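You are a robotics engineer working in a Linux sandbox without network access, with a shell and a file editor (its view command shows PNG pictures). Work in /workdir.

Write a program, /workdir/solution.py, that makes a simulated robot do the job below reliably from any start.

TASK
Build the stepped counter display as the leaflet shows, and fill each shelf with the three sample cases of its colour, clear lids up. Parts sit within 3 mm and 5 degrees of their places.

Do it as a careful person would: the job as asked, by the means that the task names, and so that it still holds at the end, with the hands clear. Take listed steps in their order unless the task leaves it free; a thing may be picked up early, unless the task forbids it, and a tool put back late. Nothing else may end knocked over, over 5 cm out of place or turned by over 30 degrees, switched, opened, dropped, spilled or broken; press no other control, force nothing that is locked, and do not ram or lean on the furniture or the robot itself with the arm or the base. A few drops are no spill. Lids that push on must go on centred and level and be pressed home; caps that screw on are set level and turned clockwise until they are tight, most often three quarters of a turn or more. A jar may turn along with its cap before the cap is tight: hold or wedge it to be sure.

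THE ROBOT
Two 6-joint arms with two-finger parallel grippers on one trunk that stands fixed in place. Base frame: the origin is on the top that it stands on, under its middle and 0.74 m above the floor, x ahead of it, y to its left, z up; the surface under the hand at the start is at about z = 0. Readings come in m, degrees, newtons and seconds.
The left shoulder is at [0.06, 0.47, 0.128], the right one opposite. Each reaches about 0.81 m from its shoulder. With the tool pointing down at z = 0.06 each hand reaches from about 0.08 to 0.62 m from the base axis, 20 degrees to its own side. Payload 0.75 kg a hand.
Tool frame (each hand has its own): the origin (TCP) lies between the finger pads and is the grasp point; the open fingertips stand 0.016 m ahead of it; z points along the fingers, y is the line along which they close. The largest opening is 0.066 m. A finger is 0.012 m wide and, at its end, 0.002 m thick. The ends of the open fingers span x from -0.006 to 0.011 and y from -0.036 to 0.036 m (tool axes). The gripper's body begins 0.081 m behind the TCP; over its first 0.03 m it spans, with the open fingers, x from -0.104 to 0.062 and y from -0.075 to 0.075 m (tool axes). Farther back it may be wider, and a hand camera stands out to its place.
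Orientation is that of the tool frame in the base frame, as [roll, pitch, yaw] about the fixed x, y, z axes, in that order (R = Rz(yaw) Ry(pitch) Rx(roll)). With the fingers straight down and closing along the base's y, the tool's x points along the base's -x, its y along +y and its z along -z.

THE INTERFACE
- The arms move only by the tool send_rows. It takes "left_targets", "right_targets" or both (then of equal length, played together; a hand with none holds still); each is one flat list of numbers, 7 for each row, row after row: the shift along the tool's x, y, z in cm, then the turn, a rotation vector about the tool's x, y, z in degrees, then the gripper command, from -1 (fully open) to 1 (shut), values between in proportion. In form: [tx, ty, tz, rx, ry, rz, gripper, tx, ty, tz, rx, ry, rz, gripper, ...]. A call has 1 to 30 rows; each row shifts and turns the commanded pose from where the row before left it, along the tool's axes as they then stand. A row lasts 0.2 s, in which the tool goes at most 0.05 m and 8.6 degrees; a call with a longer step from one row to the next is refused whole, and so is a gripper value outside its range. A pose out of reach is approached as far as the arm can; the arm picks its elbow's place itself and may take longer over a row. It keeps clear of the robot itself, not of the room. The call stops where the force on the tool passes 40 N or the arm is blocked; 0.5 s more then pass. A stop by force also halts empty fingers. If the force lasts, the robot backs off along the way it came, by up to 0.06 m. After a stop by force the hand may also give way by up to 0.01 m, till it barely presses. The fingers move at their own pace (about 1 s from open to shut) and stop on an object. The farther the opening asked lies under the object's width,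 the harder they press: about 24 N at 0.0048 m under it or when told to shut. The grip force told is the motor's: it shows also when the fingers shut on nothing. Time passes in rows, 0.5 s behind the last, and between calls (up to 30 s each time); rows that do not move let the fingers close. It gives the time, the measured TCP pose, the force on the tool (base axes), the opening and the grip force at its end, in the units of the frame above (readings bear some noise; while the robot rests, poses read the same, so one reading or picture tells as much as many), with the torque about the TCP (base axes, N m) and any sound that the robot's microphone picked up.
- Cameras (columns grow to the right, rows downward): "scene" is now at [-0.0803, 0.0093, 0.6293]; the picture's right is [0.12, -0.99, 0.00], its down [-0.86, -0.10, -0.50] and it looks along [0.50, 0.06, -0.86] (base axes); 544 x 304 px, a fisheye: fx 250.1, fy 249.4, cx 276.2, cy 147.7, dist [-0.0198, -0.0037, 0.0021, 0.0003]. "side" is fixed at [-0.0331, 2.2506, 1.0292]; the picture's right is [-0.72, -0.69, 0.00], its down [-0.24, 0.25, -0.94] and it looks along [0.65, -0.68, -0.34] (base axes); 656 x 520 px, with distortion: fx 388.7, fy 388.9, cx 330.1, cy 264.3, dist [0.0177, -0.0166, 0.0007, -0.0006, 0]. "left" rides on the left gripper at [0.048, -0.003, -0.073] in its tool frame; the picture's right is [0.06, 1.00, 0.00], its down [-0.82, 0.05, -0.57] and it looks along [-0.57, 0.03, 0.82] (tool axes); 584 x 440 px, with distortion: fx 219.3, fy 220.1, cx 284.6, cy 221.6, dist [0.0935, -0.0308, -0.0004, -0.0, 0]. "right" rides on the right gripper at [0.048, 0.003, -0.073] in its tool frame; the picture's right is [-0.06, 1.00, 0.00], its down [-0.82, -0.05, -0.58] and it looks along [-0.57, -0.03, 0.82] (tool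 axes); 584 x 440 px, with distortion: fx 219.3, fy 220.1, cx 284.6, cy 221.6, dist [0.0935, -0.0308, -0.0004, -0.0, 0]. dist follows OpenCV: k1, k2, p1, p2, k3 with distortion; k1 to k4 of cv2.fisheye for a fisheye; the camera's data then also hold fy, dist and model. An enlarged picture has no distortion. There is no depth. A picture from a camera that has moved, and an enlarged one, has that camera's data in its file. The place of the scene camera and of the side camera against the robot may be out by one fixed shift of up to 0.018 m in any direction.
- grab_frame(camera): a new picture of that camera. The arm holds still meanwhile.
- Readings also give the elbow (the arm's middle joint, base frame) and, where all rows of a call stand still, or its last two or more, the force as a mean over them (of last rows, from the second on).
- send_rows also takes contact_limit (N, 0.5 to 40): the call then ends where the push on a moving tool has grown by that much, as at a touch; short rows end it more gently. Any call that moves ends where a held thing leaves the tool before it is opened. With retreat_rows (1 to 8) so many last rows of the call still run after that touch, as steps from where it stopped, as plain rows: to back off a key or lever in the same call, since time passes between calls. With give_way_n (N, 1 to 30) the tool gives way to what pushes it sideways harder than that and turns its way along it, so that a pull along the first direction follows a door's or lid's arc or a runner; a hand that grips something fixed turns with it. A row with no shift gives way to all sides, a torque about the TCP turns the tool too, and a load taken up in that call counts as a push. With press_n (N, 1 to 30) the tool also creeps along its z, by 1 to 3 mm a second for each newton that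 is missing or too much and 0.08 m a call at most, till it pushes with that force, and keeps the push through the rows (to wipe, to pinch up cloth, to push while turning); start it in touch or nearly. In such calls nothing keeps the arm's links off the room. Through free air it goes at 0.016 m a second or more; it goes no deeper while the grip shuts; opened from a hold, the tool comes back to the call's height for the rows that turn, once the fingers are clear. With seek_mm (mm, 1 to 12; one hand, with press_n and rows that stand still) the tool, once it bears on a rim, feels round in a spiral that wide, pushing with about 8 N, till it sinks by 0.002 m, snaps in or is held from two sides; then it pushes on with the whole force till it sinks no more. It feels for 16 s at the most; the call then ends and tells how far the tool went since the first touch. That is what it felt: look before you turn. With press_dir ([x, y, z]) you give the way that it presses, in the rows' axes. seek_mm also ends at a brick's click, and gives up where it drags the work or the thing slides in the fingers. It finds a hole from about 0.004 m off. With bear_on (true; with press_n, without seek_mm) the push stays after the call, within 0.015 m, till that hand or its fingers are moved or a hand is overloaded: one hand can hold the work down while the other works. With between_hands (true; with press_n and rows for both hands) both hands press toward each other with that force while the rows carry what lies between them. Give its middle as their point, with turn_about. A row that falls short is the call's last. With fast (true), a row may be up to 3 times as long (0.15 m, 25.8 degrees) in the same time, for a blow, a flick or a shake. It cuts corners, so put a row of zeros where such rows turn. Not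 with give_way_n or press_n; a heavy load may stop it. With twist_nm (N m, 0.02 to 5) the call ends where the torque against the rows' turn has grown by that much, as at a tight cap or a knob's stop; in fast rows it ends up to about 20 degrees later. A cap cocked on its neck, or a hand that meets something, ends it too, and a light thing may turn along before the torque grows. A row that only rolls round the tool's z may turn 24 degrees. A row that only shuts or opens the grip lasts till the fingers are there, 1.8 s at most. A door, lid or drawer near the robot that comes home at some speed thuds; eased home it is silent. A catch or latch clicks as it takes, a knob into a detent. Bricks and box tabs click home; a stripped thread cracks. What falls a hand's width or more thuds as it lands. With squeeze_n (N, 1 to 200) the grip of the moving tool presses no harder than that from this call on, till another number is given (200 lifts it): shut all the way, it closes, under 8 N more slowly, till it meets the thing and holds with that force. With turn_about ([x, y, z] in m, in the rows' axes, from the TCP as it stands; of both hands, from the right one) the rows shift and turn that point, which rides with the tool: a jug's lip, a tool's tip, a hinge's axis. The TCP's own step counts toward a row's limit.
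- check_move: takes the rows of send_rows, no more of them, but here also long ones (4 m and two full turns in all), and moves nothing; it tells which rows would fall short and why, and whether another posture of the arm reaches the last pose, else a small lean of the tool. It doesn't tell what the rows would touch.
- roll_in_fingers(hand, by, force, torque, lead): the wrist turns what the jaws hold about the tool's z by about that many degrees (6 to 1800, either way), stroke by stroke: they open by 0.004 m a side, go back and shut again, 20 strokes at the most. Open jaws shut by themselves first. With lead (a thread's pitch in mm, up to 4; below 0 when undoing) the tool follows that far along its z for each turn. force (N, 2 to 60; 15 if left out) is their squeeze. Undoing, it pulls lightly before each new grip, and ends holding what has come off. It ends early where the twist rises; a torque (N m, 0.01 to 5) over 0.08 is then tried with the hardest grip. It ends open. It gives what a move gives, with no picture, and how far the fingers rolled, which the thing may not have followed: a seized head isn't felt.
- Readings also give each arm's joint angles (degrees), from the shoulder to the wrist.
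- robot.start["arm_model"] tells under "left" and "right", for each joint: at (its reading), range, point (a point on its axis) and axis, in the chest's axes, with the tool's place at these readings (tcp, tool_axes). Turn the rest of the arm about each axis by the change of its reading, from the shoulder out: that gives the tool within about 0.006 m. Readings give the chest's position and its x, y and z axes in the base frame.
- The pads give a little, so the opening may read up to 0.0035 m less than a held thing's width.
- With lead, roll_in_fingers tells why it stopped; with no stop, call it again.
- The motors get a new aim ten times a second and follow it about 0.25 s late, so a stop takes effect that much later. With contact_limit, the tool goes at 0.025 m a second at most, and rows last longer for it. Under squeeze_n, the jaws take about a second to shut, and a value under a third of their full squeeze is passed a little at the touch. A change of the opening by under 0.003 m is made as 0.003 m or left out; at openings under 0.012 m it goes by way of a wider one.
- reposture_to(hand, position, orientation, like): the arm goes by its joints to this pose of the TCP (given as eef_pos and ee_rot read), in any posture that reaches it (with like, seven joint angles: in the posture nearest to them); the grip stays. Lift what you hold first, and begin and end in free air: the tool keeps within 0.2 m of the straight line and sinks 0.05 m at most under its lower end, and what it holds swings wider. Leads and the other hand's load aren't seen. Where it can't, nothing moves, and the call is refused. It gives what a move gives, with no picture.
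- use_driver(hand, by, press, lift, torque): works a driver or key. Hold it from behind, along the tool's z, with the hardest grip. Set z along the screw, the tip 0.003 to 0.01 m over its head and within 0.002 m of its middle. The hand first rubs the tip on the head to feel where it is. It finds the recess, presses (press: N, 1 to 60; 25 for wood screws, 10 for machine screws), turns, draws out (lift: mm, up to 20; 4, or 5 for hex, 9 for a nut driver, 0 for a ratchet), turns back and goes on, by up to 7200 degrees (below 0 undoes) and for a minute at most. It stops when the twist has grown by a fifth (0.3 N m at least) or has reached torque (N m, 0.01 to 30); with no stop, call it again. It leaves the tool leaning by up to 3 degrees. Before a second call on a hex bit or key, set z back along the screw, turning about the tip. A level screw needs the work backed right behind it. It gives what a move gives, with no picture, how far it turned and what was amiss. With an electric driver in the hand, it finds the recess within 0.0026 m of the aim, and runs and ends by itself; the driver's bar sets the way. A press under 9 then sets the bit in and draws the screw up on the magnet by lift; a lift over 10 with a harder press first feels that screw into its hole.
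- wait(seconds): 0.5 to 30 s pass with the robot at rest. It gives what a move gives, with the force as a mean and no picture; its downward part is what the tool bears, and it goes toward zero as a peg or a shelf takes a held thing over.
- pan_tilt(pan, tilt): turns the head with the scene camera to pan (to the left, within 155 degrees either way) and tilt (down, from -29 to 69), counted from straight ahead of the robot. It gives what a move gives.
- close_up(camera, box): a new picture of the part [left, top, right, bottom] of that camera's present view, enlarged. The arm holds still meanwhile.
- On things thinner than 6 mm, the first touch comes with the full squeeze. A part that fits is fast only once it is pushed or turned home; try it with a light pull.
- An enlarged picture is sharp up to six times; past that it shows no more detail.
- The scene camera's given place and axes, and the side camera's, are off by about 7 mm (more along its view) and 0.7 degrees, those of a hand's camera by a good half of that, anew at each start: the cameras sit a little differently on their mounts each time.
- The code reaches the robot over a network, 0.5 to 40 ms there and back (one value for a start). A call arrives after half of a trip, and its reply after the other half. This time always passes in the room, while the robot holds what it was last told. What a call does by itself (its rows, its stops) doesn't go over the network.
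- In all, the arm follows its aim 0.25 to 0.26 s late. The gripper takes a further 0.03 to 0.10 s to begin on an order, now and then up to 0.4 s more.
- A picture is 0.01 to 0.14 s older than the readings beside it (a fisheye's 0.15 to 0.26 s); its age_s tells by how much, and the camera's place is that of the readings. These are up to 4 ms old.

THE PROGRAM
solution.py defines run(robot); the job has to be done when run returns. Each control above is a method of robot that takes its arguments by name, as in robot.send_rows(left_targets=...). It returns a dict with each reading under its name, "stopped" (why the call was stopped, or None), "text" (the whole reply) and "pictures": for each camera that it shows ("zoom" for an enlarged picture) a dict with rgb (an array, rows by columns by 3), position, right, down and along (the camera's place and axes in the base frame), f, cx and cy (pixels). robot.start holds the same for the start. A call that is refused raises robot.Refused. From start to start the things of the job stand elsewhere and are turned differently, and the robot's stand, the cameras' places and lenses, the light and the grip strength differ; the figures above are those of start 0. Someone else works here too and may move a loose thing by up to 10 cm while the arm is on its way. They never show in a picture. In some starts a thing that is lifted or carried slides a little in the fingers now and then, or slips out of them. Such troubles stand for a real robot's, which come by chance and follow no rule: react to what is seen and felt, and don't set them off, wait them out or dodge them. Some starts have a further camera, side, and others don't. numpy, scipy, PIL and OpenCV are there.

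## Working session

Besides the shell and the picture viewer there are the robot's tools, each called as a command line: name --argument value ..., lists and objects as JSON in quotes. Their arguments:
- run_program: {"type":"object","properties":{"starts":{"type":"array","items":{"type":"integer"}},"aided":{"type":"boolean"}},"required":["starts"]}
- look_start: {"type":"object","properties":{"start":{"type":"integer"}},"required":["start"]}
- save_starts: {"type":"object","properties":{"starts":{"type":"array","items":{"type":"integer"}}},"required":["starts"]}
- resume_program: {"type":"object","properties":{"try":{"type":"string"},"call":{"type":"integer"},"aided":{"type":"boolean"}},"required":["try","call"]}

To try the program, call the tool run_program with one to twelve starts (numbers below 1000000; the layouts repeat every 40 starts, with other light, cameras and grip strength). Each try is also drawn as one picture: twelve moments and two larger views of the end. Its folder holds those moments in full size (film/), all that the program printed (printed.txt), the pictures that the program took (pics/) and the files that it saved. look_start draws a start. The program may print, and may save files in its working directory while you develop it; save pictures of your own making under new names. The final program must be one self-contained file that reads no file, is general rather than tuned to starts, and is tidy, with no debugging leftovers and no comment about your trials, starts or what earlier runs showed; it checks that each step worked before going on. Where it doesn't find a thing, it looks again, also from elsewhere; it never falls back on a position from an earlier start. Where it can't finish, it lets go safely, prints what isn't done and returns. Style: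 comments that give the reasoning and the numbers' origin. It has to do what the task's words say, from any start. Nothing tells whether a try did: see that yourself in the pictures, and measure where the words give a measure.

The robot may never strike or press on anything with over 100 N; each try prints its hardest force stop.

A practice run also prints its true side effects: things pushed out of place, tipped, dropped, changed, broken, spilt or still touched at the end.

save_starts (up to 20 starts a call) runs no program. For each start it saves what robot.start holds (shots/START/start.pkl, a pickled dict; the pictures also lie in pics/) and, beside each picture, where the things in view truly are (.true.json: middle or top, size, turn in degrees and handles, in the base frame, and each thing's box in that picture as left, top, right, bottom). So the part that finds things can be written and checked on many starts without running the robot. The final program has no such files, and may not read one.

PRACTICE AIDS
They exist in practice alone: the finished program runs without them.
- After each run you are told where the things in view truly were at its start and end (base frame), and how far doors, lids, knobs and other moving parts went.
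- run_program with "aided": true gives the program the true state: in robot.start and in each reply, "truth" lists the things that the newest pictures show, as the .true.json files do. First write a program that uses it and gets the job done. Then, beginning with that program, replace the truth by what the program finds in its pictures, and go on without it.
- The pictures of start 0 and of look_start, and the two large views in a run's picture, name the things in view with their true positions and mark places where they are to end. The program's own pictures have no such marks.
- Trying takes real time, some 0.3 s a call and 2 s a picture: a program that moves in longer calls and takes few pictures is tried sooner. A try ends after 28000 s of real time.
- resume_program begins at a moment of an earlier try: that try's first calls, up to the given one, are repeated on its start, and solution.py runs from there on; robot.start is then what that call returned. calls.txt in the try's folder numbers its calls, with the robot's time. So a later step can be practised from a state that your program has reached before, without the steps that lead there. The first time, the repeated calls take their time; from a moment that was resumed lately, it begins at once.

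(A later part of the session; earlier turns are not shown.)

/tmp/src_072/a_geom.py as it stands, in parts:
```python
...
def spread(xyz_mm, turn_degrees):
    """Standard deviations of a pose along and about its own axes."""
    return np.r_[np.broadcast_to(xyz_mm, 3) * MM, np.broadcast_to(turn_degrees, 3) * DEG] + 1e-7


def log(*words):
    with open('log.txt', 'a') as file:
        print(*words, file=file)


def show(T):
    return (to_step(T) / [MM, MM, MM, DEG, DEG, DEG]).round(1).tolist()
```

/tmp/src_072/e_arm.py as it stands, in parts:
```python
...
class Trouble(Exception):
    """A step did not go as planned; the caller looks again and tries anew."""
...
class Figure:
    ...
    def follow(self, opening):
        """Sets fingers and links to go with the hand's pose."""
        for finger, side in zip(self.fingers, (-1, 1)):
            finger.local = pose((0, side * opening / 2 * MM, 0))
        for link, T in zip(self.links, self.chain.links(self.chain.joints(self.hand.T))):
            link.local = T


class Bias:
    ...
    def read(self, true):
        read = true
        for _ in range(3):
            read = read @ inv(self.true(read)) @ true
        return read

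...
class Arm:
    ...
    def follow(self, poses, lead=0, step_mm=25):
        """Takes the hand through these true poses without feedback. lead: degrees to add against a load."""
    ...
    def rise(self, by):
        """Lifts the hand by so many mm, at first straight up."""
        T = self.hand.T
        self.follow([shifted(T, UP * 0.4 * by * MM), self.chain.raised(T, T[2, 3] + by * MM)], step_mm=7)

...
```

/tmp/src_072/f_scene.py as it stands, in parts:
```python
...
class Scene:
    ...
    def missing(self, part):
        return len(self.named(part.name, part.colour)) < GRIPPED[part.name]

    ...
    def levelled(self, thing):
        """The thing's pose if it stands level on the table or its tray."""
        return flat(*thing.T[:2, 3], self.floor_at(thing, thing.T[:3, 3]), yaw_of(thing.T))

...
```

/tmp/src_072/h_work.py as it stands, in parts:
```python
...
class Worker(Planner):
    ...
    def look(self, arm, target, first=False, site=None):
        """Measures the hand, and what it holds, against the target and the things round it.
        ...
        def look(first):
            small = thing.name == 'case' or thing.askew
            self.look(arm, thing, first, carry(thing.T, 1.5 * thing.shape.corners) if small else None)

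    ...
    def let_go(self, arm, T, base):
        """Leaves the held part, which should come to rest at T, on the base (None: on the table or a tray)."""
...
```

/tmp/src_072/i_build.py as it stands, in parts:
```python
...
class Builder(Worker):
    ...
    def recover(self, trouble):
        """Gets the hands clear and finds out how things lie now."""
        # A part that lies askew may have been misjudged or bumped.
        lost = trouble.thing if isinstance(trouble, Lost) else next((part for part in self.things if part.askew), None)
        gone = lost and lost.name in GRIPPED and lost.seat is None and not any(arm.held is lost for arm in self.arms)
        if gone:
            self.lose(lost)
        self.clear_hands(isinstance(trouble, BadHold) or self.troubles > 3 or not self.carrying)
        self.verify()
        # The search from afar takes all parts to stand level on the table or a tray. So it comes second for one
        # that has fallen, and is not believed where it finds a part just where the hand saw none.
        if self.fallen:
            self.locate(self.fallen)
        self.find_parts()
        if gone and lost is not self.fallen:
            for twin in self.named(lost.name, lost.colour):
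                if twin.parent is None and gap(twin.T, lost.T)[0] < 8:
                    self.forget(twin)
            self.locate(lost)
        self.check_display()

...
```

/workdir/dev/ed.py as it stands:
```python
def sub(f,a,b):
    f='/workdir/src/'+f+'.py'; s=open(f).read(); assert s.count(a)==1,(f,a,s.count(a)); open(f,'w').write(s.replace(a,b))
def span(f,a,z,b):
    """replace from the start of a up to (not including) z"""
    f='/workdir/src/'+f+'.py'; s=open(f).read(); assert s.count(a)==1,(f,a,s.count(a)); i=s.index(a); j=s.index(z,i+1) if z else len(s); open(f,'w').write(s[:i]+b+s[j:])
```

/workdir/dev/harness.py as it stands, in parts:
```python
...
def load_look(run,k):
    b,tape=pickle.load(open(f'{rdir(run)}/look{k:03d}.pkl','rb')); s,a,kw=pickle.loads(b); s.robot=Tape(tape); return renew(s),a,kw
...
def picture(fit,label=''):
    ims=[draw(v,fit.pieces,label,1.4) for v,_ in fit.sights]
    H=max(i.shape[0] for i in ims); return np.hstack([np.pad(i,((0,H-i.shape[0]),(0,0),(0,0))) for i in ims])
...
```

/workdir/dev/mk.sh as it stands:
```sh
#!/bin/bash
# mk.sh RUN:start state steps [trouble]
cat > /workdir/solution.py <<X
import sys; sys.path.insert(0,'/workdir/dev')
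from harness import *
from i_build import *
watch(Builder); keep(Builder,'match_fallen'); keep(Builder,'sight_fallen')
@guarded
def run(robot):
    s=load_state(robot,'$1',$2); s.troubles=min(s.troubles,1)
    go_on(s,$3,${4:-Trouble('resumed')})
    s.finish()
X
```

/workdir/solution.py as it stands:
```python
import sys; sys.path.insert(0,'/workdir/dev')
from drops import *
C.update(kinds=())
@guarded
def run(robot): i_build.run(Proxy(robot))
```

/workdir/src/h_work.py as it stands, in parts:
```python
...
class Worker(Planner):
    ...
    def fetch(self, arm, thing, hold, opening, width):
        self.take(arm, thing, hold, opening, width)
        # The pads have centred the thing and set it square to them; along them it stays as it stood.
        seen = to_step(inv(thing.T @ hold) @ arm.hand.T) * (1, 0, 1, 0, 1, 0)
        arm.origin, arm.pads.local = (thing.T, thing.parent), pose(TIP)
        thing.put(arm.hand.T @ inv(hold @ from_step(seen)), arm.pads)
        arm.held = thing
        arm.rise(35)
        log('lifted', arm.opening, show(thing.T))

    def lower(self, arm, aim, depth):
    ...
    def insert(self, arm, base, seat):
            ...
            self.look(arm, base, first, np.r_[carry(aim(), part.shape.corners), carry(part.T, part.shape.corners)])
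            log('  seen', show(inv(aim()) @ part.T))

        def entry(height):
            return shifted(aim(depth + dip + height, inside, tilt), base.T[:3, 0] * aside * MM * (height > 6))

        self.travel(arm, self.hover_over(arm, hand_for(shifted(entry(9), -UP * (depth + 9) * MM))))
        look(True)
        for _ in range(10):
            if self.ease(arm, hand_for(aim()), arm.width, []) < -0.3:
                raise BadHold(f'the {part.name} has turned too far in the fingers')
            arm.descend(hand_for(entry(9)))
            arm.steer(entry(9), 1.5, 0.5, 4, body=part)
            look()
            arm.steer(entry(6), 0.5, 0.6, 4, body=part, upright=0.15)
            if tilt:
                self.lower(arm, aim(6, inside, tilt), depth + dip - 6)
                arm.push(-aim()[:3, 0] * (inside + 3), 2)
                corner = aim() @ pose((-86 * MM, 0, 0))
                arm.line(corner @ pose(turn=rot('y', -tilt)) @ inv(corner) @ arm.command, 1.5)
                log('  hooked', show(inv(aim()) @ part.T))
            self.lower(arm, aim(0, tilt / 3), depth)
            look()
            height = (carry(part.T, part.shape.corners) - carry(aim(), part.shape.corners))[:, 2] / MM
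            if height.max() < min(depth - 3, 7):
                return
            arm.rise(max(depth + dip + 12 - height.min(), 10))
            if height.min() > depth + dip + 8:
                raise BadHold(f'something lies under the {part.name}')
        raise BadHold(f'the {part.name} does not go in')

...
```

View /workdir/dev/v/t.png

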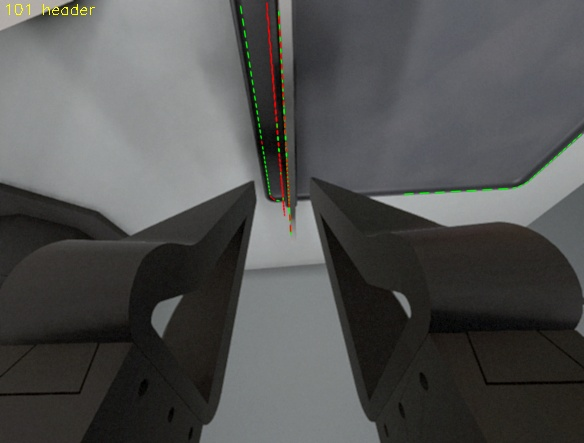

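```bash
cd /workdir/dev; cat > e4.py <<'EOF'
from ed import *
sub('h_work','''        for _ in range(10):
            if self.ease''','''        for attempt in range(10):
            if self.ease''')
sub('h_work','''            if height.max() < min(depth - 3, 7):
''','''            # The fingers may rest on the rim, and then the part is never nearer than this; it drops the rest of the way.
            if height.max() < min(depth - 3, 7) + 0.6 * min(attempt, 3):
''')
EOF
python3 e4.py; ./mk.sh 72:140 18 6 "Lost(s.named('header')[0])"; cat ../solution.py; sed -n '/^def go_on/,/^def [a-z]/p' harness.py
```

```text
import sys; sys.path.insert(0,'/workdir/dev')
from harness import *
from i_build import *
watch(Builder); keep(Builder,'match_fallen'); keep(Builder,'sight_fallen')
@guarded
def run(robot):
    s=load_state(robot,'72:140',18); s.troubles=min(s.troubles,1)
    go_on(s,6,Lost(s.named('header')[0]))
    s.finish()
def go_on(s,steps,trouble=None):
    """the build loop, for so many steps"""
    from e_arm import Trouble
    fewest=len(s.places())
    for _ in range(steps):
        s.checkpoint()
        try:
            if trouble: s.recover(trouble); trouble=None
            if not s.step(): break
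        except Trouble as new: log('TROUBLE',new); print('T:',str(new)[:70]); trouble=new; s.troubles+=1
        if len(s.places())<fewest: s.troubles,s.tried,fewest=0,[],len(s.places())
    print('places left',len(s.places()))
_renew2=renew
def renew(s):
```

resume_program --try "072_start140" --call 953

```text
start 140: the program ran to its end; ended at 1535 s after 490 calls; force stops 0; side effects: none; picture: runs/073_start140/film.png
truly, at the start (base frame, m): display plinth middle [0.568, -0.064, 0.011], turned -88.0 degrees; stepped cheek middle [0.53, 0.144, 0.055], turned 89.0 degrees; stepped cheek middle [0.531, 0.192, 0.055], turned 89.0 degrees; display shelf middle [0.54, -0.331, 0.009], turned 85.0 degrees; sample case middle [0.533, 0.302, 0.013], turned 82.0 degrees; sample case middle [0.607, 0.24, 0.013], turned 82.0 degrees; sample case middle [0.459, 0.363, 0.013], turned 82.0 degrees; display shelf middle [0.466, -0.325, 0.009], turned 85.0 degrees; sample case middle [0.609, 0.36, 0.013], turned 92.0 degrees; sample case middle [0.457, 0.243, 0.013], turned 92.0 degrees; sample case middle [0.532, 0.242, 0.013], turned 97.0 degrees; display shelf middle [0.613, -0.337, 0.009], turned 85.0 degrees; sample case middle [0.458, 0.303, 0.013], turned 97.0 degrees; sample case middle [0.518, 0.354, 0.013], turned 86.0 degrees; sample case middle [0.593, 0.31, 0.013], turned 7.0 degrees; header sign middle [0.404, -0.32, 0.042], turned 85.0 degrees
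truly, at the end (base frame, m): display plinth middle [0.457, -0.043, 0.011], turned 40.0 degrees; stepped cheek middle [0.525, 0.013, 0.06], turned -140.0 degrees; stepped cheek middle [0.39, -0.1, 0.06], turned -140.0 degrees; display shelf middle [0.419, 0.002, 0.038], turned -140.0 degrees; sample case middle [0.377, -0.033, 0.046], turned 130.0 degrees; sample case middle [0.419, 0.002, 0.046], turned 40.0 degrees; sample case middle [0.46, 0.036, 0.046], turned 130.0 degrees; display shelf middle [0.453, -0.037, 0.06], turned 40.0 degrees; sample case middle [0.411, -0.073, 0.068], turned 130.0 degrees; sample case middle [0.495, -0.003, 0.068], turned 130.0 degrees; sample case middle [0.453, -0.038, 0.068], turned 130.0 degrees; display shelf middle [0.486, -0.077, 0.082], turned 40.0 degrees; sample case middle [0.527, -0.043, 0.09], turned 130.0 degrees; sample case middle [0.444, -0.112, 0.09], turned 130.0 degrees; sample case middle [0.485, -0.077, 0.09], turned 39.0 degrees; header sign middle [0.377, -0.316, 0.002], turned 83.0 degrees
T: the header has turned too far in the fingers
T: the header is not where it was
T: no hand can bring the blue header to its place
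T: no hand can bring the blue header to its place
T: the fingers missed the header
T: no hand can bring the blue header to its place
places left 1
```

```bash
cd /workdir/dev; ./lg 73:140 '.' 190 | grep -v "steer\|refind\|  ov " | head -70
```

```text
STATE 19 call 953
find header blue [ 401.9 -318.2    4.3] 176 q0.85 c0.96
  pkl sight 965
sighted [-21.7 13.1 0.1 0.0 0.1 0.0] [417.8 -333.6 2.1 0.0 0.0 175.5]
look right tray q0.79 all0.79 [[63 65]]  by [1.3 -0.6 1.7 -0.2 -0.6 0.1] 
  guesses [(88 0.77 4) (88 0.77 4) (87 0.77 4) (74 0.63 3) (74 0.63 3) (74 0.63 3) (73 0.63 3) (37 0.0 1) (24 0.0 177) (24 0.0 177)]
  pkl match 970
fallen header 0.77 [11.4 -12.5 2.0 0.1 3.8 0.3] [407.4 -320.3 4.1 -5.8 0.4 175.7]
display [('sh' 0.87) ('sh' 0.57) ('ch' 0.74) ('ch' 0.63) ('sh' 0.89) ('ca' 0.46) ('ca' 0.46) ('ca' 0.49) ('ca' 0.65) ('ca' 0.68) ('ca' 0.67) ('ca' 0.6) ('ca' 0.55) ('ca' 0.62)]
FILL header blue [-77.0 0.0 81.0] right 0.92 [407.4 -320.3 4.1 -5.8 0.4 175.7] [0.0 1.2 68.6 116.4 116.4 -20.5]
look right header q0.63 all0.69 [[53 53] [44 47]]  by [1.8 0.6 -0.7 -0.1 -0.3 0.1] 
look right header q0.91 all0.82 [[33 33] [28 72]]  by [0.2 -0.1 0.5 0.1 -0.2 0.1] 
at header [0.0 0.6 0.2 -1.5 0.2 0.1]
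opening 3.0999999999999996
lifted 3.4 [401.2 -320.8 22.5 -5.4 -1.7 175.9]
look right plinth q0.58 all0.57 [[241 242] [60 60] [118 118] [118 118] [117 117]] held0.53 by [0.5 -0.9 0.6 -0.4 -0.2 0.5] [1.2 0.5 6.6 0.7 -0.7 -1.0]
  seen [3.6 -0.3 39.7 -0.5 0.0 0.4]
look right plinth q0.53 all0.53 [[243 243] [81 81] [88 88] [89 89] [87 92]] held0.52 by [2.5 0.6 6.5 -0.9 -1.3 0.1] [1.2 0.4 7.9 0.8 4.3 -1.0]
  seen [2.2 4.2 32.3 3.2 -0.7 0.2]
  lower [0.1 0.1 19.0] [0.1 -0.3 18.4] [-0.0 0.5 16.4] [-0.1 -0.0 15.3] [-0.1 -0.3 14.8] [-0.1 -1.2 14.8] [-0.1 -1.2 14.7]
look right plinth q0.58 all0.57 [[228 228] [79 79] [79 98] [104 125] [127 127]] held0.55 by [-4.4 0.6 -7.9 1.5 1.5 -0.6] [2.7 0.1 9.2 -0.0 0.9 -0.2]
  seen [-1.6 -3.9 22.0 -2.9 0.7 -0.2]
look right plinth q0.55 all0.54 [[246 246] [71 71] [98 98] [100 100] [99 99]] held0.47 by [1.3 -0.1 2.3 -0.5 -0.5 0.2] [3.3 -0.0 10.0 0.1 -1.0 -0.7]
  seen [1.9 -1.4 37.6 -2.5 -0.1 0.1]
  lower [-0.2 -0.5 24.1] [0.0 -0.2 21.5] [0.1 -0.3 21.3] [0.2 -1.0 21.0] [0.3 -1.1 20.8] [0.4 -1.2 20.5] [0.6 -1.6 20.1]
look right plinth q0.55 all0.54 [[209 234] [66 66] [109 109] [110 110] [108 108]] held0.47 by [-1.6 -0.4 -2.0 0.5 0.5 -0.1] [9.0 -0.1 20.0 0.4 -9.7 -0.7]
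  seen [-1.0 -6.3 11.8 -8.8 0.7 -0.2]
TROUBLE the header has turned too far in the fingers
STATE 20 call 1042
look right tray q0.54 all0.58 [[54 54] [60 60] [60 68] [8 10] [16 18]] held0.58 by [6.8 17.1 0.5 -2.8 0.1 1.5] [13.4 2.1 29.7 0.6 -21.4 -0.2]
  seen [22.6 -5.9 47.1 -11.0 -3.1 -2.5]
look right tray q0.56 all0.59 [[55 55] [58 58] [49 49] [13 13] [14 14] [13 13] [24 66]] held0.60 by [3.5 1.7 -0.5 0.0 0.1 -0.4] [22.1 0.3 41.4 -1.3 -28.8 -1.3]
  seen [22.9 1.0 30.9 -7.3 -1.6 -0.1]
  lower [-2.9 0.7 12.5] [-2.8 2.6 10.7] [-0.8 -1.1 8.3] [-0.4 0.8 6.8] [-0.2 0.9 4.9] [-0.0 0.1 2.2] [-0.3 -1.0 -0.1]
look right tray q0.56 all0.59 [[38 43] [7 7] [9 12] [16 16] [35 52]] held0.59 by [-7.2 -6.6 1.3 1.3 -0.8 1.5] [23.6 2.1 34.9 1.9 -29.1 -0.2]
  seen [-11.0 -6.4 3.9 -2.0 5.1 3.6]
look right tray q0.48 all0.50 [[54 68] [69 69] [57 57] [11 11]] held0.50 by [0.7 2.7 0.4 1.5 -0.3 1.5] [28.9 -0.1 35.7 0.2 -46.2 0.5]
  seen [-5.4 -16.6 42.6 -17.5 0.4 -1.9]
  lower [-5.8 4.6 10.9] [-5.6 5.6 8.8] [-5.7 6.6 7.2] [-5.9 6.5 5.8] [-5.9 6.3 3.0] [-6.3 6.5 1.6] [-6.2 6.4 -0.2]
look right tray q0.78 all0.71 [[43 62] [8 12]] held0.68 by [1.5 2.7 -0.4 -0.6 0.7 2.0] [32.2 0.8 26.2 0.5 -42.9 -1.8]
  seen [-2.2 11.8 11.0 3.8 0.6 0.8]
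look right tray q0.60 all0.80 [[85 85] [7 12]] held0.85 by [-0.3 -0.4 0.7 0.5 -0.3 -1.7] [27.9 1.0 21.8 -0.2 -24.9 -0.3]
  seen [-5.6 12.3 44.9 17.2 -0.2 0.4]
  lower [-2.7 -1.0 21.4] [-2.0 -0.8 19.1] [-2.4 -0.9 18.1] [-2.1 -0.9 16.6] [-2.2 -0.9 15.2] [-2.5 -0.5 14.6] [-2.7 -0.5 14.3]
look right tray q0.64 all0.58 [[40 40] [58 65] [14 15] [19 19]] held0.54 by [-4.2 -3.7 1.0 -1.3 -0.9 0.5] [33.6 1.7 -0.6 1.0 -32.8 -0.6]
  seen [-5.1 -10.5 36.1 -10.5 1.1 -0.3]
look right tray q0.75 all0.76 [[58 65] [47 77] [18 19]] held0.75 by [1.6 0.4 0.9 0.3 -0.4 0.4] [30.1 1.2 1.5 0.8 -23.6 -1.8]
  seen [-2.6 8.4 35.2 9.3 -0.0 1.1]
  lower [-3.9 -3.6 28.2] [-3.8 -2.5 26.6] [-3.8 -1.6 25.3] [-3.2 -0.3 23.8] [-3.1 0.4 23.3] [-3.4 0.8 22.5] [-3.7 1.0 21.6]
look right tray q0.56 all0.68 [[38 66] [14 17] [18 18] [19 19]] held0.73 by [-0.8 3.0 0.8 0.4 0.1 -0.5] [29.6 1.6 2.0 0.9 -21.4 -0.9]
  seen [-0.7 3.3 19.9 1.0 2.4 -0.2]
look right tray q0.59 all0.73 [[65 65] [67 67] [64 79] [19 19]] held0.79 by [-0.2 0.7 -0.6 -0.4 0.7 -0.4] [27.3 2.0 47.3 -0.5 -34.3 0.4]
  seen [0.2 -17.2 -2.8 -12.4 -2.0 -0.5]
  lower [-1.1 -0.9 10.0] [-0.4 -0.2 7.5] [-0.4 -0.5 6.4] [-0.5 -0.8 4.1] [-1.0 -0.5 3.3] [-1.1 1.4 0.8] [-1.4 1.6 0.3]
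look right tray q0.67 all0.68 [[52 61] [14 14]] held0.67 by [1.8 0.3 0.4 -0.2 -0.1 1.3] [27.8 1.2 41.8 0.9 -31.9 -0.7]
  seen [-3.0 4.8 5.5 1.9 1.5 0.4]
look right tray q0.58 all0.68 [[52 94] [14 19] [18 20] [19 19]] held0.72 by [2.2 -2.4 1.4 -0.4 -0.8 -0.8] [22.2 1.7 61.5 1.1 -24.9 0.2]
  seen [-7.1 4.8 21.0 5.4 0.1 0.0]
  lower [-0.6 -0.6 9.4] [-0.4 -0.5 7.5] [-0.4 -1.0 6.4] [-0.8 -1.4 5.9] [-0.6 -1.3 3.4] [0.0 -1.2 1.6] [0.2 -1.0 -0.1]
look right tray q0.58 all0.51 [[33 33] [36 36] [39 39] [18 23]] held0.47 by [-1.4 -1.4 0.0 0.3 0.1 0.2] [19.4 0.3 45.7 0.2 -13.6 -0.0]
  seen [-2.4 6.4 15.9 10.4 1.0 0.6]
look right tray q0.50 all0.51 [[95 95] [15 18] [19 19] [19 19]] held0.50 by [-4.8 0.1 3.1 -0.6 0.4 0.1] [20.7 0.3 48.3 0.2 -17.3 -0.4]
  seen [-2.5 -8.8 34.0 -3.1 -0.6 0.1]
  lower [-1.8 -0.3 10.8] [-1.7 -0.5 8.8] [-0.0 -0.2 6.4] [-0.1 0.0 4.3] [0.0 0.1 2.8] [0.4 0.3 0.9] [0.4 -0.1 -1.5]
look right tray q0.55 all0.45 [[47 47] [38 38] [31 44] [18 18] [17 19] [20 20]] held0.39 by [3.0 -0.8 -4.6 -0.4 -0.5 1.7] [28.0 0.2 55.9 0.1 -42.2 0.1]
  lower [-1.2 -0.2 11.3] [-1.0 -0.3 9.2] [-0.5 -0.3 6.8] [-0.2 -0.2 5.1] [-0.1 -0.1 3.1] [-0.1 -0.5 1.2] [0.7 -0.1 -1.0]
display [('sh' 0.86) ('sh' 0.58) ('ch' 0.66) ('ch' 0.65) ('sh' 0.91) ('ca' 0.49) ('ca' 0.46) ('ca' 0.48) ('ca' 0.66) ('ca' 0.66) ('ca' 0.67) ('ca' 0.6) ('ca' 0.55) ('ca' 0.61)]
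FILL header blue [-77.0 0.0 81.0] right 0.92 [429.0 -279.8 -7.2 -8.5 -1.9 174.0] [-0.0 -1.2 68.6 -116.4 116.4 20.5]
look right header q0.36 all0.42 [[7 8] [21 21]]  by [-3.0 -3.8 0.4 1.3 -1.7 1.2] 
TROUBLE the header is not where it was
```

View /workdir/runs/073_start140/film.png

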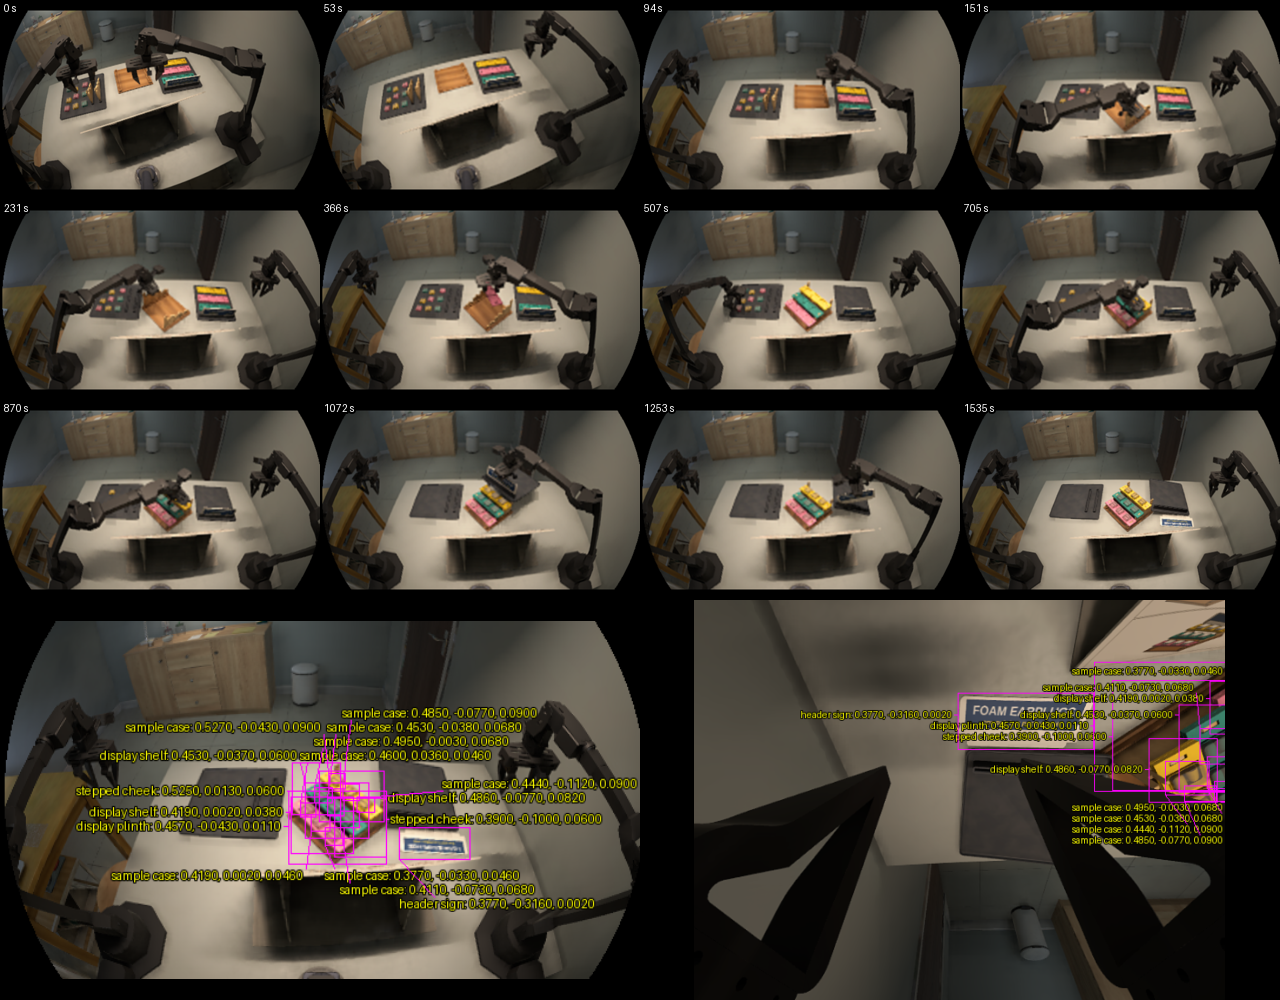

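```bash
cd /workdir/dev; cat > t33.py <<'EOF'
import glob,re,numpy as np
from scipy.spatial.transform import Rotation as R
out={}
for d in sorted(glob.glob('/workdir/runs/0[4-7]*')):
    try: L=open(d+'/log.txt').read().split('\n')
    except: continue
    kind=None; q=[]
    for l in L:
        if l.startswith('FILL'): kind=l.split()[1]; q=[]; new=True
        if l.startswith('look') and kind and l.split()[2]==kind: q.append(float(l.split()[3][1:]))
        if l.startswith('at ') and kind: at=[float(x) for x in re.findall(r'-?[\d.]+',l)]
        if l.startswith('lifted') and kind in('header','cheek'):
            v=[float(x) for x in re.findall(r'-?[\d.]+',l)][1:]
            z=R.from_rotvec(v[3:],degrees=True).as_matrix()[2]
            out.setdefault(kind,[]).append((v[2],np.degrees(z[0 if kind=='header' else 1]),at[3],q[0] if q else 0,q[-1] if q else 0,d[-12:]))
for k,v in out.items():
    a=np.array([x[:5] for x in v]); print(k,len(v)); print(np.percentile(a,[0,2,10,50,90,98,100],axis=0).round(2)); print([(x[0],round(x[1],1),x[5]) for x in sorted(v)[:6]])
EOF
python3 t33.py; cat > t34.py <<'EOF'
from harness import *
from i_build import *
import h_work,f_scene
for lean in (0.05,1.5,3):
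    s,a,kw=load_look('72:140',101)
    st=Builder.settle
    def settle(self,t):
        r=st(self,t); return spread((1,1,0.2),(0.05,lean,0.5)) if t.name=='header' else r
    Builder.settle=settle
    try: s.look(*a,**kw)
    except Lost as e: print(e)
    Builder.settle=st
    print(lean,show(a[1].T),show(inv(s.levelled(a[1]))@a[1].T)); cv2.imwrite(f'v/h{lean}.png',picture(s.last_fit))
EOF
python3 t34.py; ./lg 72:140 'header' 160 | head
```

```text
cheek 196
[[35.4  -5.43 -0.6   0.53  0.48]
 [35.79 -0.6  -0.31  0.61  0.56]
 [36.55 -0.4  -0.1   0.66  0.61]
 [37.9  -0.2   0.2   0.76  0.72]
 [39.25  0.1   0.4   0.82  0.78]
 [42.05  0.32  0.5   0.84  0.82]
 [53.1   4.02  0.6   0.87  0.85]]
[(35.4, np.float64(0.0), '/056_start57'), (35.5, np.float64(0.0), '/055_start56'), (35.6, np.float64(-0.4), 's/044_start8'), (35.7, np.float64(-0.2), '/055_start50'), (35.8, np.float64(-0.4), '072_start140'), (35.8, np.float64(-0.1), '/044_start12')]
header 76
[[ 2.2500e+01 -5.5700e+00 -1.5000e+00  5.0000e-01  5.5000e-01]
 [ 3.5850e+01 -2.4400e+00 -1.2500e+00  5.3000e-01  5.7000e-01]
 [ 3.7250e+01 -8.7000e-01 -6.0000e-01  5.7000e-01  6.0000e-01]
 [ 3.8800e+01  2.0000e-01  5.0000e-02  7.2000e-01  7.4000e-01]
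 [ 4.0900e+01  9.7000e-01  7.0000e-01  8.8000e-01  8.6000e-01]
 [ 1.2325e+02  2.7500e+00  1.0000e+00  9.0000e-01  9.0000e-01]
 [ 1.2640e+02  6.3100e+00  1.2000e+00  9.2000e-01  9.2000e-01]]
[(22.5, np.float64(-3.5), '073_start140'), (35.7, np.float64(-0.1), 's/048_start6'), (36.0, np.float64(0.5), '/055_start45'), (36.3, np.float64(-0.2), 's/041_start2'), (36.4, np.float64(-0.8), '/055_start44'), (36.5, np.float64(0.1), '072_start143')]
the header is not where it was
0.05 [397.1, -318.9, 4.0, 0.1, -0.0, 175.5] [0.0, 0.0, -0.0, -0.0, -0.1, -0.0]
1.5 [397.0, -317.8, 4.0, 0.3, -0.0, 175.6] [0.0, 0.0, 0.0, -0.0, -0.2, -0.0]
3 [397.0, -317.8, 4.0, 0.4, -0.0, 175.6] [0.0, 0.0, 0.0, -0.0, -0.2, -0.0]
find header blue [ 404.2 -320.3    2.1] 176 q0.79 c0.90
refind header blue q0.86 c0.91 [2.7 -2.3 -0.1 -0.0 -0.1 -0.3] 
refind header blue q0.85 c0.89 [0.1 -0.1 0.1 -0.0 -0.1 0.0] 
FILL header blue [-77.0 0.0 81.0] right 0.92 [397.5 -317.9 4.0 0.0 0.0 175.4] [-0.0 -1.2 68.6 -116.4 116.4 20.5]
look right header q0.35 all0.53 [[22 47] [57 57]]  by [-0.5 -1.1 -5.7 0.6 0.4 0.2] 
TROUBLE the header is not where it was
find header blue [ 402.2 -318.4    4. ] -4 q0.83 c0.98
```

```bash
cd /workdir/dev; tail -3 log.txt; python3 -c "
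import cv2,numpy as np
ims=[cv2.imread('v/h%s.png'%k)[0:260,190:380] for k in (0.05,1.5)]
cv2.imwrite('v/t.png',cv2.resize(np.hstack(ims),None,fx=3,fy=3,interpolation=cv2.INTER_CUBIC))"; grep -n "def holder_shape" -A12 ../src/d_shapes.py; grep -n "def header_shape" -A16 ../src/d_shapes.py
```

```text
look right header q0.35 all0.53 [[22, 47], [57, 57]]  by [-0.5, -1.1, -5.7, 0.6, 0.4, 0.2] 
look right header q0.67 all0.74 [[22, 47]]  by [-0.4, -1.3, -4.3, 0.2, 0.3, 0.2] 
look right header q0.67 all0.74 [[22, 47]]  by [-0.4, -1.2, -4.4, 0.3, 0.3, 0.2] 
128:def holder_shape(half_x, half_y, height):
129-    """The slotted block on a tray in which a cheek or the header stands at first."""
130-    s = Shape()
131-    s.ring(half_x, half_y, 0, None, 5)
132-    s.ring(half_x, half_y, height, None, 5)
133-    s.box((-half_x, half_x), (-half_y, half_y), (0, height))
134-    return s
135-
136-
137-def finger_shape(side):
138-    """One finger in the tool frame with the grip shut: a wedge that widens from its tip to its carriage.
139-
140-    Its edges are the three that outline it in the hand's camera, fitted to that camera's pictures.
88:def header_shape():
89-    """y runs along the sign, which is printed on both faces. Its tongue goes between the cheeks."""
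90-    s = Shape(turns=2)
91-    tongue = [(-84.2, TONGUE), (-84.2, 3), (-82.5, 0), (82.5, 0), (84.2, 3), (84.2, TONGUE)]
92-    top = list(rounded(100, 37.5, 7.4)[:8] + (0, 37.5))
93-    rim, panel = np.array(top + [(-100, TONGUE)] + tongue + [(100, TONGUE)]), rounded(90, 24.3) + (0, 46.3)
94-    for x, outline in product((-2, 2), (rim, panel)):
95-        for a, b in zip(outline, np.roll(outline, -1, 0)):
96-            s.line((x, *a), (x, *b), np.cross((1, 0, 0), (0, *(b - a))) * (outline is panel))
97-    s.hull([(x, y, z) for y, z in rim[[0, 3, 4, 7, 8, -1]] for x in (-2, 2)])
98-    s.hull([(x, y, z) for y, z in tongue for x in (-2, 2)])
99-    s.painted = np.array(list(product((0,), range(-84, 85, 8), range(36, 65, 4)))) * MM
100-    return s
101-
102-
103-def tray_shape(half_y):
104-    s = Shape(turns=2)
```

View /workdir/dev/v/t.png

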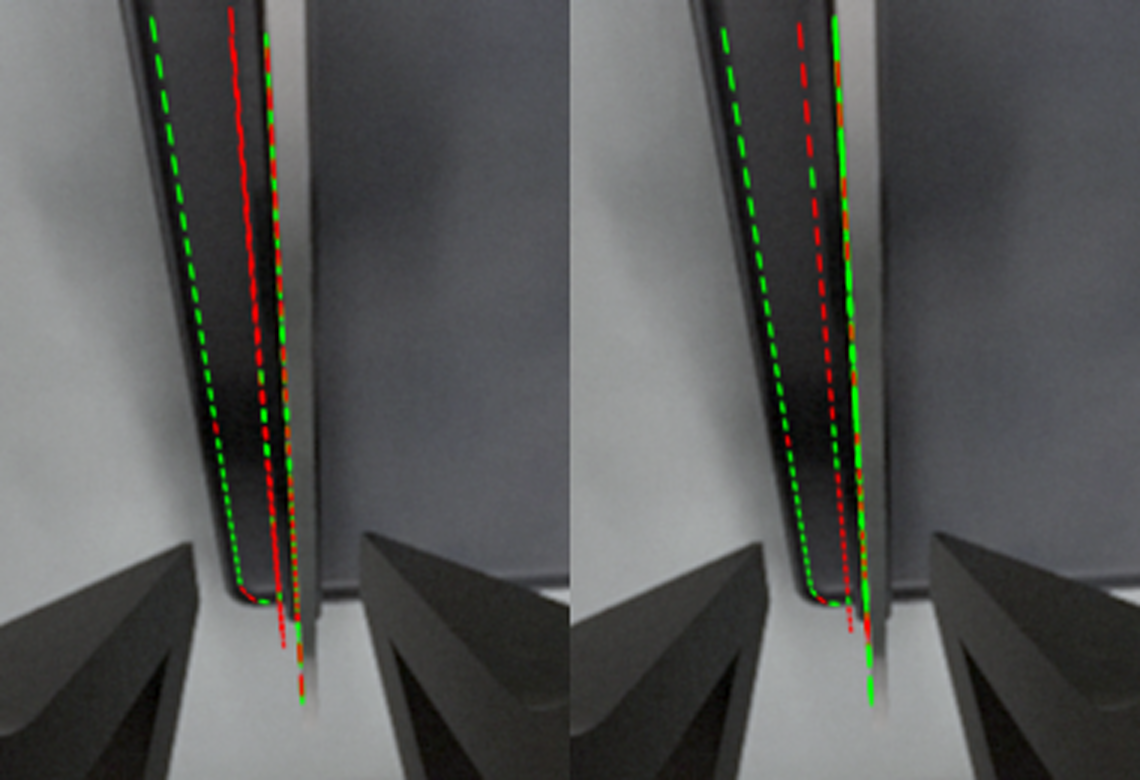

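```bash
cd /workdir/dev; cat > t33.py <<'EOF'
import glob,re,numpy as np
out={}
for d in sorted(glob.glob('/workdir/runs/0[4-7]*')):
    try: L=open(d+'/log.txt').read().split('\n')
    except: continue
    kind=None
    for l in L:
        if l.startswith('FILL'): kind=l.split()[1]; z0=float(l.split('[')[2].split()[2])
        if l.startswith('RESCUE'): kind=None
        if l.startswith('lifted') and kind:
            v=[float(x) for x in re.findall(r'-?[\d.]+',l)][1:]
            if abs(z0-4)<0.5 or abs(z0)<0.1: out.setdefault(kind,[]).append((round(v[2]-z0,1),d[-12:]))
for k,v in out.items(): print(k,len(v),np.percentile([x[0] for x in v],[2,50,98]).round(1),sorted(v)[:5])
EOF
python3 t33.py; sed -n '/^class Shape/,/^class Body/p' ../src/c_vision.py | sed -n '1,75p'; sed -n '/    def cut/,/^    def [a-z]*(self/p' ../src/c_vision.py
```

```text
class Shape:
    """The edges that a camera can find on a thing, and the convex solids that it is made of. Given in mm.

    An edge may name the side on which the thing's colour shows stronger (a lit top face against a side
    face or the background). That tells apart edges which run close together.
    """

    def __init__(self, turns=1):
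        self.edges, self.rich_side = np.zeros((0, 2, 3)), np.zeros((0, 3))
        self.solids = []
        self.alike = [flat(0, 0, 0, 360 * k / turns) for k in range(turns)]  # the turns that change nothing

    def line(self, a, b, rich=(0, 0, 0)):
        self.edges = np.r_[self.edges, np.array([[a, b]], float) * MM]
        self.rich_side = np.r_[self.rich_side, [unit(rich)]]

    def ring(self, half_x, half_y, z, rich=None, radius=0.0, at=(0, 0)):
        """A level rectangle. rich: 'in', 'out' or 'up'."""
        points = np.insert(rounded(half_x, half_y, radius) + at, 2, z, axis=1)
        for a, b in zip(points, np.roll(points, -1, 0)):
            inward = np.cross(UP, b - a)
            self.line(a, b, {'in': inward, 'out': -inward, 'up': UP, None: 0 * UP}[rich])

    def posts(self, half_x, half_y, low, high):
        for x, y in rounded(half_x, half_y):
            self.line((x, y, low), (x, y, high))

    def box(self, xs, ys, zs):
        self.hull(list(product(xs, ys, zs)))

    def hull(self, corners, clear=False):
        self.solids.append(Solid(np.array(corners, float) * MM, clear))

    @cached_property
    def corners(self):
        return np.concatenate([solid.corners for solid in self.solids])

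    @cached_property
    def middle(self):
        return (self.corners.min(0) + self.corners.max(0)) / 2

    @cached_property
    def radius(self):
        return norm(self.corners - self.middle).max()

    def centred(self, at, turn):
        """The pose with that turn which has the middle at this point."""
        return pose(at, turn) @ pose(-self.middle)

    @cached_property
    def turned_over(self):
        return self.centred(self.middle, rot('y', 180))

    def turns_by(self, way):
        """The turns about its three axes that move its corners this far."""
        return way / norm(np.ptp(self.corners, axis=0) / 2 * (1 - np.eye(3)))

    @cached_property
    def painted(self):
        """Dots where the thing has its colour: throughout the solids that are not clear."""
        low, high = self.corners.min(0), self.corners.max(0)
        dots = np.stack(np.meshgrid(*np.linspace(low, high, 23)[1::2].T), -1).reshape(-1, 3)
        return dots[np.min([solid.distance(dots) for solid in self.solids if not solid.clear], 0) < 0]


class Body:
    def cut(self, sights, border=4):
        pieces = [Pieces(view, body, self.blockers, border) for view, bodies in sights for body in bodies
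                  if len(body.shape.edges)]
        return [p for p in pieces if len(p.points)]

    def solve(self, rows, misses, weights):Traceback (most recent call last):
  File "/workdir/dev/t33.py", line 8, in <module>
    if l.startswith('FILL'): kind=l.split()[1]; z0=float(l.split('[')[2].split()[2])
                                                   ~~~~~^^^^^^^^^^^^^^^^^^^^^^^^^^^^
ValueError: could not convert string to float: '4.0,'
```

```bash
cd /workdir/dev; sed -n '/^class Piece/,/^class Fit/p' ../src/c_vision.py | head -90; grep -n "def visible\|def seen\|def hidden" -A22 ../src/c_vision.py | head -60
```

```text
class Pieces:
    """The short pieces of one body's edges that a view should show."""
    LENGTH = 16  # pixels

    def __init__(self, view, body, blockers, border=4):
        self.view, self.body = view, body
        eye = view.camera.T
        ends = carry(body.T, body.shape.edges)
        along = np.linspace(0, 1, 9)[:, None]
        probes = ends[:, None, 0] * (1 - along) + ends[:, None, 1] * along
        depth = carry(inv(eye), probes)[..., 2].clip(0.04).min(1)
        count = np.ceil(norm(ends[:, 1] - ends[:, 0]) * view.f / depth / self.LENGTH).astype(int).clip(1, 60)
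        self.edge = np.repeat(np.arange(len(count)), count)
        self.share = 1 / count[self.edge]
        self.part = (np.arange(len(self.edge)) - (np.cumsum(count) - count)[self.edge] + 0.5) * self.share
        self.place(body.shape.edges)
        points, reach = carry(body.T, self.points), self.half @ body.T[:3, :3].T
        pixels = view.project(points)
        keep = (carry(inv(eye), points)[:, 2] > 0.02) & (pixels > border).all(1) & (pixels < view.size - border).all(1)
        keep &= norm(view.project(points + reach) - pixels) > 1.5
        ends = np.concatenate([(points + side * reach)[keep] for side in (-0.7, 0.7)])
        keep[keep] = ~hidden(ends, view.camera, blockers).reshape(2, -1).any(0)
        self.edge, self.part, self.share = self.edge[keep], self.part[keep], self.share[keep]
        self.place(body.shape.edges)

    def place(self, edges):
        a, b = edges[self.edge, 0], edges[self.edge, 1]
        self.points, self.half = a + (b - a) * self.part[:, None], (b - a) * self.share[:, None] / 2

    def pixels(self):
        return self.view.project(carry(self.body.T, self.points))

    def aim(self):
        self.origin = self.pixels()
        self.reach = self.view.project(carry(self.body.T, self.points + self.half)) - self.origin
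        self.normal = unit(self.reach)[:, ::-1] * [1, -1]
        self.kind = np.round(np.arctan2(*self.normal.T[::-1]) / DEG / 15).astype(int) % 12  # which edge map it is on
        self.length = np.minimum(2 * norm(self.reach) / self.LENGTH, 1)

    def scan(self, width):
        """Finds the steps of colour across each piece, to a fraction of a pixel."""
        self.aim()
        across = np.arange(-width - 4, width + 5)
        line = self.origin[:, None] + self.normal[:, None] * across[:, None]
        profile = np.mean([self.view.sample(self.view.log, line + t * self.reach[:, None])
                           for t in np.linspace(-0.8, 0.8, 9)], 0)
        step = norm(gaussian_filter1d(profile, 1.0, axis=1, order=1))
        before, here, after = step[:, 2:-4], step[:, 3:-3], step[:, 4:-2]
        self.offsets = across[3:-3] + 0.5 * (before - after) / np.minimum(before - 2 * here + after, -1e-9)
        # A crisp edge stands out from its flanks; the soft edge of a shadow does not.
        crisp = here - 0.5 * np.minimum(step[:, :-6], step[:, 6:])
        peak = (here >= before) & (here > after)
        self.clarity = np.where(peak, crisp ** 2 / (crisp ** 2 + 0.014 ** 2), 0)
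        self.offsets = np.where(peak, self.offsets, 1e3)
        if self.body.colour and self.body.T[2, 2] > 0.8:  # the light comes from above
            rich = self.body.shape.rich_side[self.edge] * MM
            side = ((self.view.project(carry(self.body.T, self.points + rich)) - self.origin) * self.normal).sum(1)
            rise = gaussian_filter1d(np.exp(profile) @ TINT[self.body.colour], 1.0, axis=1, order=1)[:, 3:-3]
            self.clarity[rise * side[:, None] < -1e-3] *= 0.15

    def match(self, tolerance):
        """For each piece the way to the likeliest step, and how much that counts."""
        miss = self.offsets - ((self.pixels() - self.origin) * self.normal).sum(1)[:, None]
        merit = self.clarity * np.exp(-0.5 * (miss / tolerance) ** 2)
        best = (np.arange(len(miss)), merit.argmax(1))
        return np.where(merit[best] > 1e-4, miss[best], 0), merit[best] * self.length

    def motions(self, free):
        """The pieces in the camera's frame, and how they move there with each free pose: pieces x 3 x (6 a pose)."""
        eye = self.view.camera.T
        points = carry(self.body.T, self.points)
        motions = np.zeros((len(points), 3, 6 * len(free)))
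        for k, node in enumerate(free):
            sign = self.body.rides_on(node) - self.view.camera.rides_on(node)
            if sign:
                shift = sign * eye[:3, :3].T @ node.T[:3, :3]
                motions[..., 6 * k:6 * k + 3] = shift
                motions[..., 6 * k + 3:6 * k + 6] = np.cross(carry(inv(node.T), points)[:, None], shift)
        return carry(inv(eye), points), motions

    def slopes(self, free):
        """How the pieces move in the picture with each free pose."""
        points, motions = self.motions(free)
        x, y, z = points.T
        return np.stack([np.c_[1 / z, 0 * z, -x / z ** 2], np.c_[0 * z, 1 / z, -y / z ** 2]], 1) * self.view.f @ motions

    def scorer(self, free, thinning):
        """A function that tells, for many steps of the free poses at once, about how many pieces would lie on an edge."""
        self.aim()
        view = self.view
238:def hidden(points, camera, bodies):
239-    """Which of the points one of the bodies hides from the camera; the hand that carries it hides none."""
240-    blocked, eye = np.zeros(len(points), bool), camera.T[:3, 3]
241-    reach = norm(points - eye)
242-    rays = (points - eye) / reach[:, None]
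243-    for body in (body for body in bodies if not camera.rides_on(body)):
244-        T = body.T
245-        solids = [solid for solid in body.shape.solids if not solid.clear]
246-        middles = carry(T, [solid.middle for solid in solids]) - eye
247-        along = (rays @ middles.T).clip(0, reach[:, None])
248-        aside = (middles ** 2).sum(1) - 2 * along * (rays @ middles.T) + along ** 2
249-        for solid, near in zip(solids, (aside < np.array([solid.radius for solid in solids]) ** 2).T):
250-            near &= ~blocked
251-            if near.any():
252-                normals = solid.planes[:, :3] @ T[:3, :3].T
253-                # The solids count as 0.15 mm smaller, so that none hides its own edges.
254-                outside = (points[near] - T[:3, 3]) @ normals.T + solid.planes[:, 3] + 0.15 * MM
255-                rate = (eye - points[near]) @ normals.T
256-                cross = -outside / np.where(np.abs(rate) < 1e-9, 1e-9, rate)
257-                enter = np.where(rate <= -1e-9, cross, 0).max(1).clip(0)
258-                blocked[near] = enter < np.where(rate > -1e-9, cross, 1).min(1)
259-    return blocked
260-
```

```bash
cd /workdir/dev; sed -i "s/z0=float(l.split('\[')\[2\].split()\[2\])/z0=float(l.replace(',','').split('[')[2].split()[2])/" t33.py; python3 t33.py
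```

```text
cheek 191 [31.9 33.9 35.9] [(31.6, '/055_start56'), (31.6, '/056_start57'), (31.7, '/055_start50'), (31.7, 's/044_start8'), (31.9, '/044_start12')]
shelf 268 [31.4 34.3 37.3] [(25.7, 's/040_start3'), (29.6, '070_start124'), (29.8, '/055_start44'), (30.5, '/056_start44'), (31.3, '070_start124')]
case 729 [31.9 34.8 37.8] [(30.4, 's/048_start6'), (30.8, '072_start139'), (30.9, '068_start105'), (31.0, '/045_start16'), (31.2, '/045_start16')]
header 72 [31.8 34.7 37.6] [(18.4, '073_start140'), (31.7, 's/048_start6'), (32.0, '/055_start45'), (32.3, 's/041_start2'), (32.4, '/055_start44')]
```

```bash
cd /workdir/dev; cat > e4.py <<'EOF'
from ed import *
sub('h_work','''        arm.held = thing
        arm.rise(35)
        log('lifted', arm.opening, show(thing.T))
''','''        arm.held, low = thing, arm.hand.T
        arm.rise(35)
        log('lifted', arm.opening, show(thing.T))
        # With a part alone the hand ends up to 6 mm short; a tray that is wedged to the part weighs it down by 15.
        if arm.hand.T[2, 3] - low[2, 3] < 0.024:
            arm.follow([low], step_mm=7)
            self.let_go(arm, *arm.origin)
            raise Trouble(f'something hangs on the {thing.name}')
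''')
sub('i_build','''        if gone and lost is not self.fallen:
''','''        if gone and lost is not self.fallen and (lost.name not in HOLDERS or self.missing(lost)):
''')
EOF
python3 e4.py; ./mk.sh 72:140 18 6 "Lost(s.named('header')[0])"; sed -i "s/^@guarded/import i_build; i_build.HOLDERS={}\n@guarded/" ../solution.py
```

```text
(no output)
```

resume_program --try "072_start140" --call 953

```text
start 140: the program ran to its end; ended at 2078 s after 899 calls; force stops 0; side effects: none; picture: runs/074_start140/film.png
truly, at the start (base frame, m): display plinth middle [0.568, -0.064, 0.011], turned -88.0 degrees; stepped cheek middle [0.53, 0.144, 0.055], turned 89.0 degrees; stepped cheek middle [0.531, 0.192, 0.055], turned 89.0 degrees; display shelf middle [0.54, -0.331, 0.009], turned 85.0 degrees; sample case middle [0.533, 0.302, 0.013], turned 82.0 degrees; sample case middle [0.607, 0.24, 0.013], turned 82.0 degrees; sample case middle [0.459, 0.363, 0.013], turned 82.0 degrees; display shelf middle [0.466, -0.325, 0.009], turned 85.0 degrees; sample case middle [0.609, 0.36, 0.013], turned 92.0 degrees; sample case middle [0.457, 0.243, 0.013], turned 92.0 degrees; sample case middle [0.532, 0.242, 0.013], turned 97.0 degrees; display shelf middle [0.613, -0.337, 0.009], turned 85.0 degrees; sample case middle [0.458, 0.303, 0.013], turned 97.0 degrees; sample case middle [0.518, 0.354, 0.013], turned 86.0 degrees; sample case middle [0.593, 0.31, 0.013], turned 7.0 degrees; header sign middle [0.404, -0.32, 0.042], turned 85.0 degrees
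truly, at the end (base frame, m): display plinth middle [0.46, -0.038, 0.011], turned 41.0 degrees; stepped cheek middle [0.524, 0.017, 0.06], turned -139.0 degrees; stepped cheek middle [0.39, -0.098, 0.06], turned -139.0 degrees; display shelf middle [0.42, 0.006, 0.038], turned -139.0 degrees; sample case middle [0.379, -0.03, 0.046], turned 131.0 degrees; sample case middle [0.42, 0.005, 0.046], turned 41.0 degrees; sample case middle [0.461, 0.04, 0.046], turned 131.0 degrees; display shelf middle [0.453, -0.034, 0.06], turned 41.0 degrees; sample case middle [0.412, -0.07, 0.068], turned 131.0 degrees; sample case middle [0.494, 0.001, 0.068], turned 131.0 degrees; sample case middle [0.453, -0.035, 0.068], turned 131.0 degrees; display shelf middle [0.485, -0.075, 0.082], turned 41.0 degrees; sample case middle [0.527, -0.04, 0.09], turned 131.0 degrees; sample case middle [0.444, -0.111, 0.09], turned 131.0 degrees; sample case middle [0.486, -0.075, 0.09], turned 41.0 degrees; header sign middle [0.492, -0.115, 0.09], turned -141.0 degrees
T: the header is not where it was
T: the header does not go in
T: the header is not where it was
T: the header is not where it was
T: the blue header is nowhere to be seen
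T: the header is not where it was
places left 1
```

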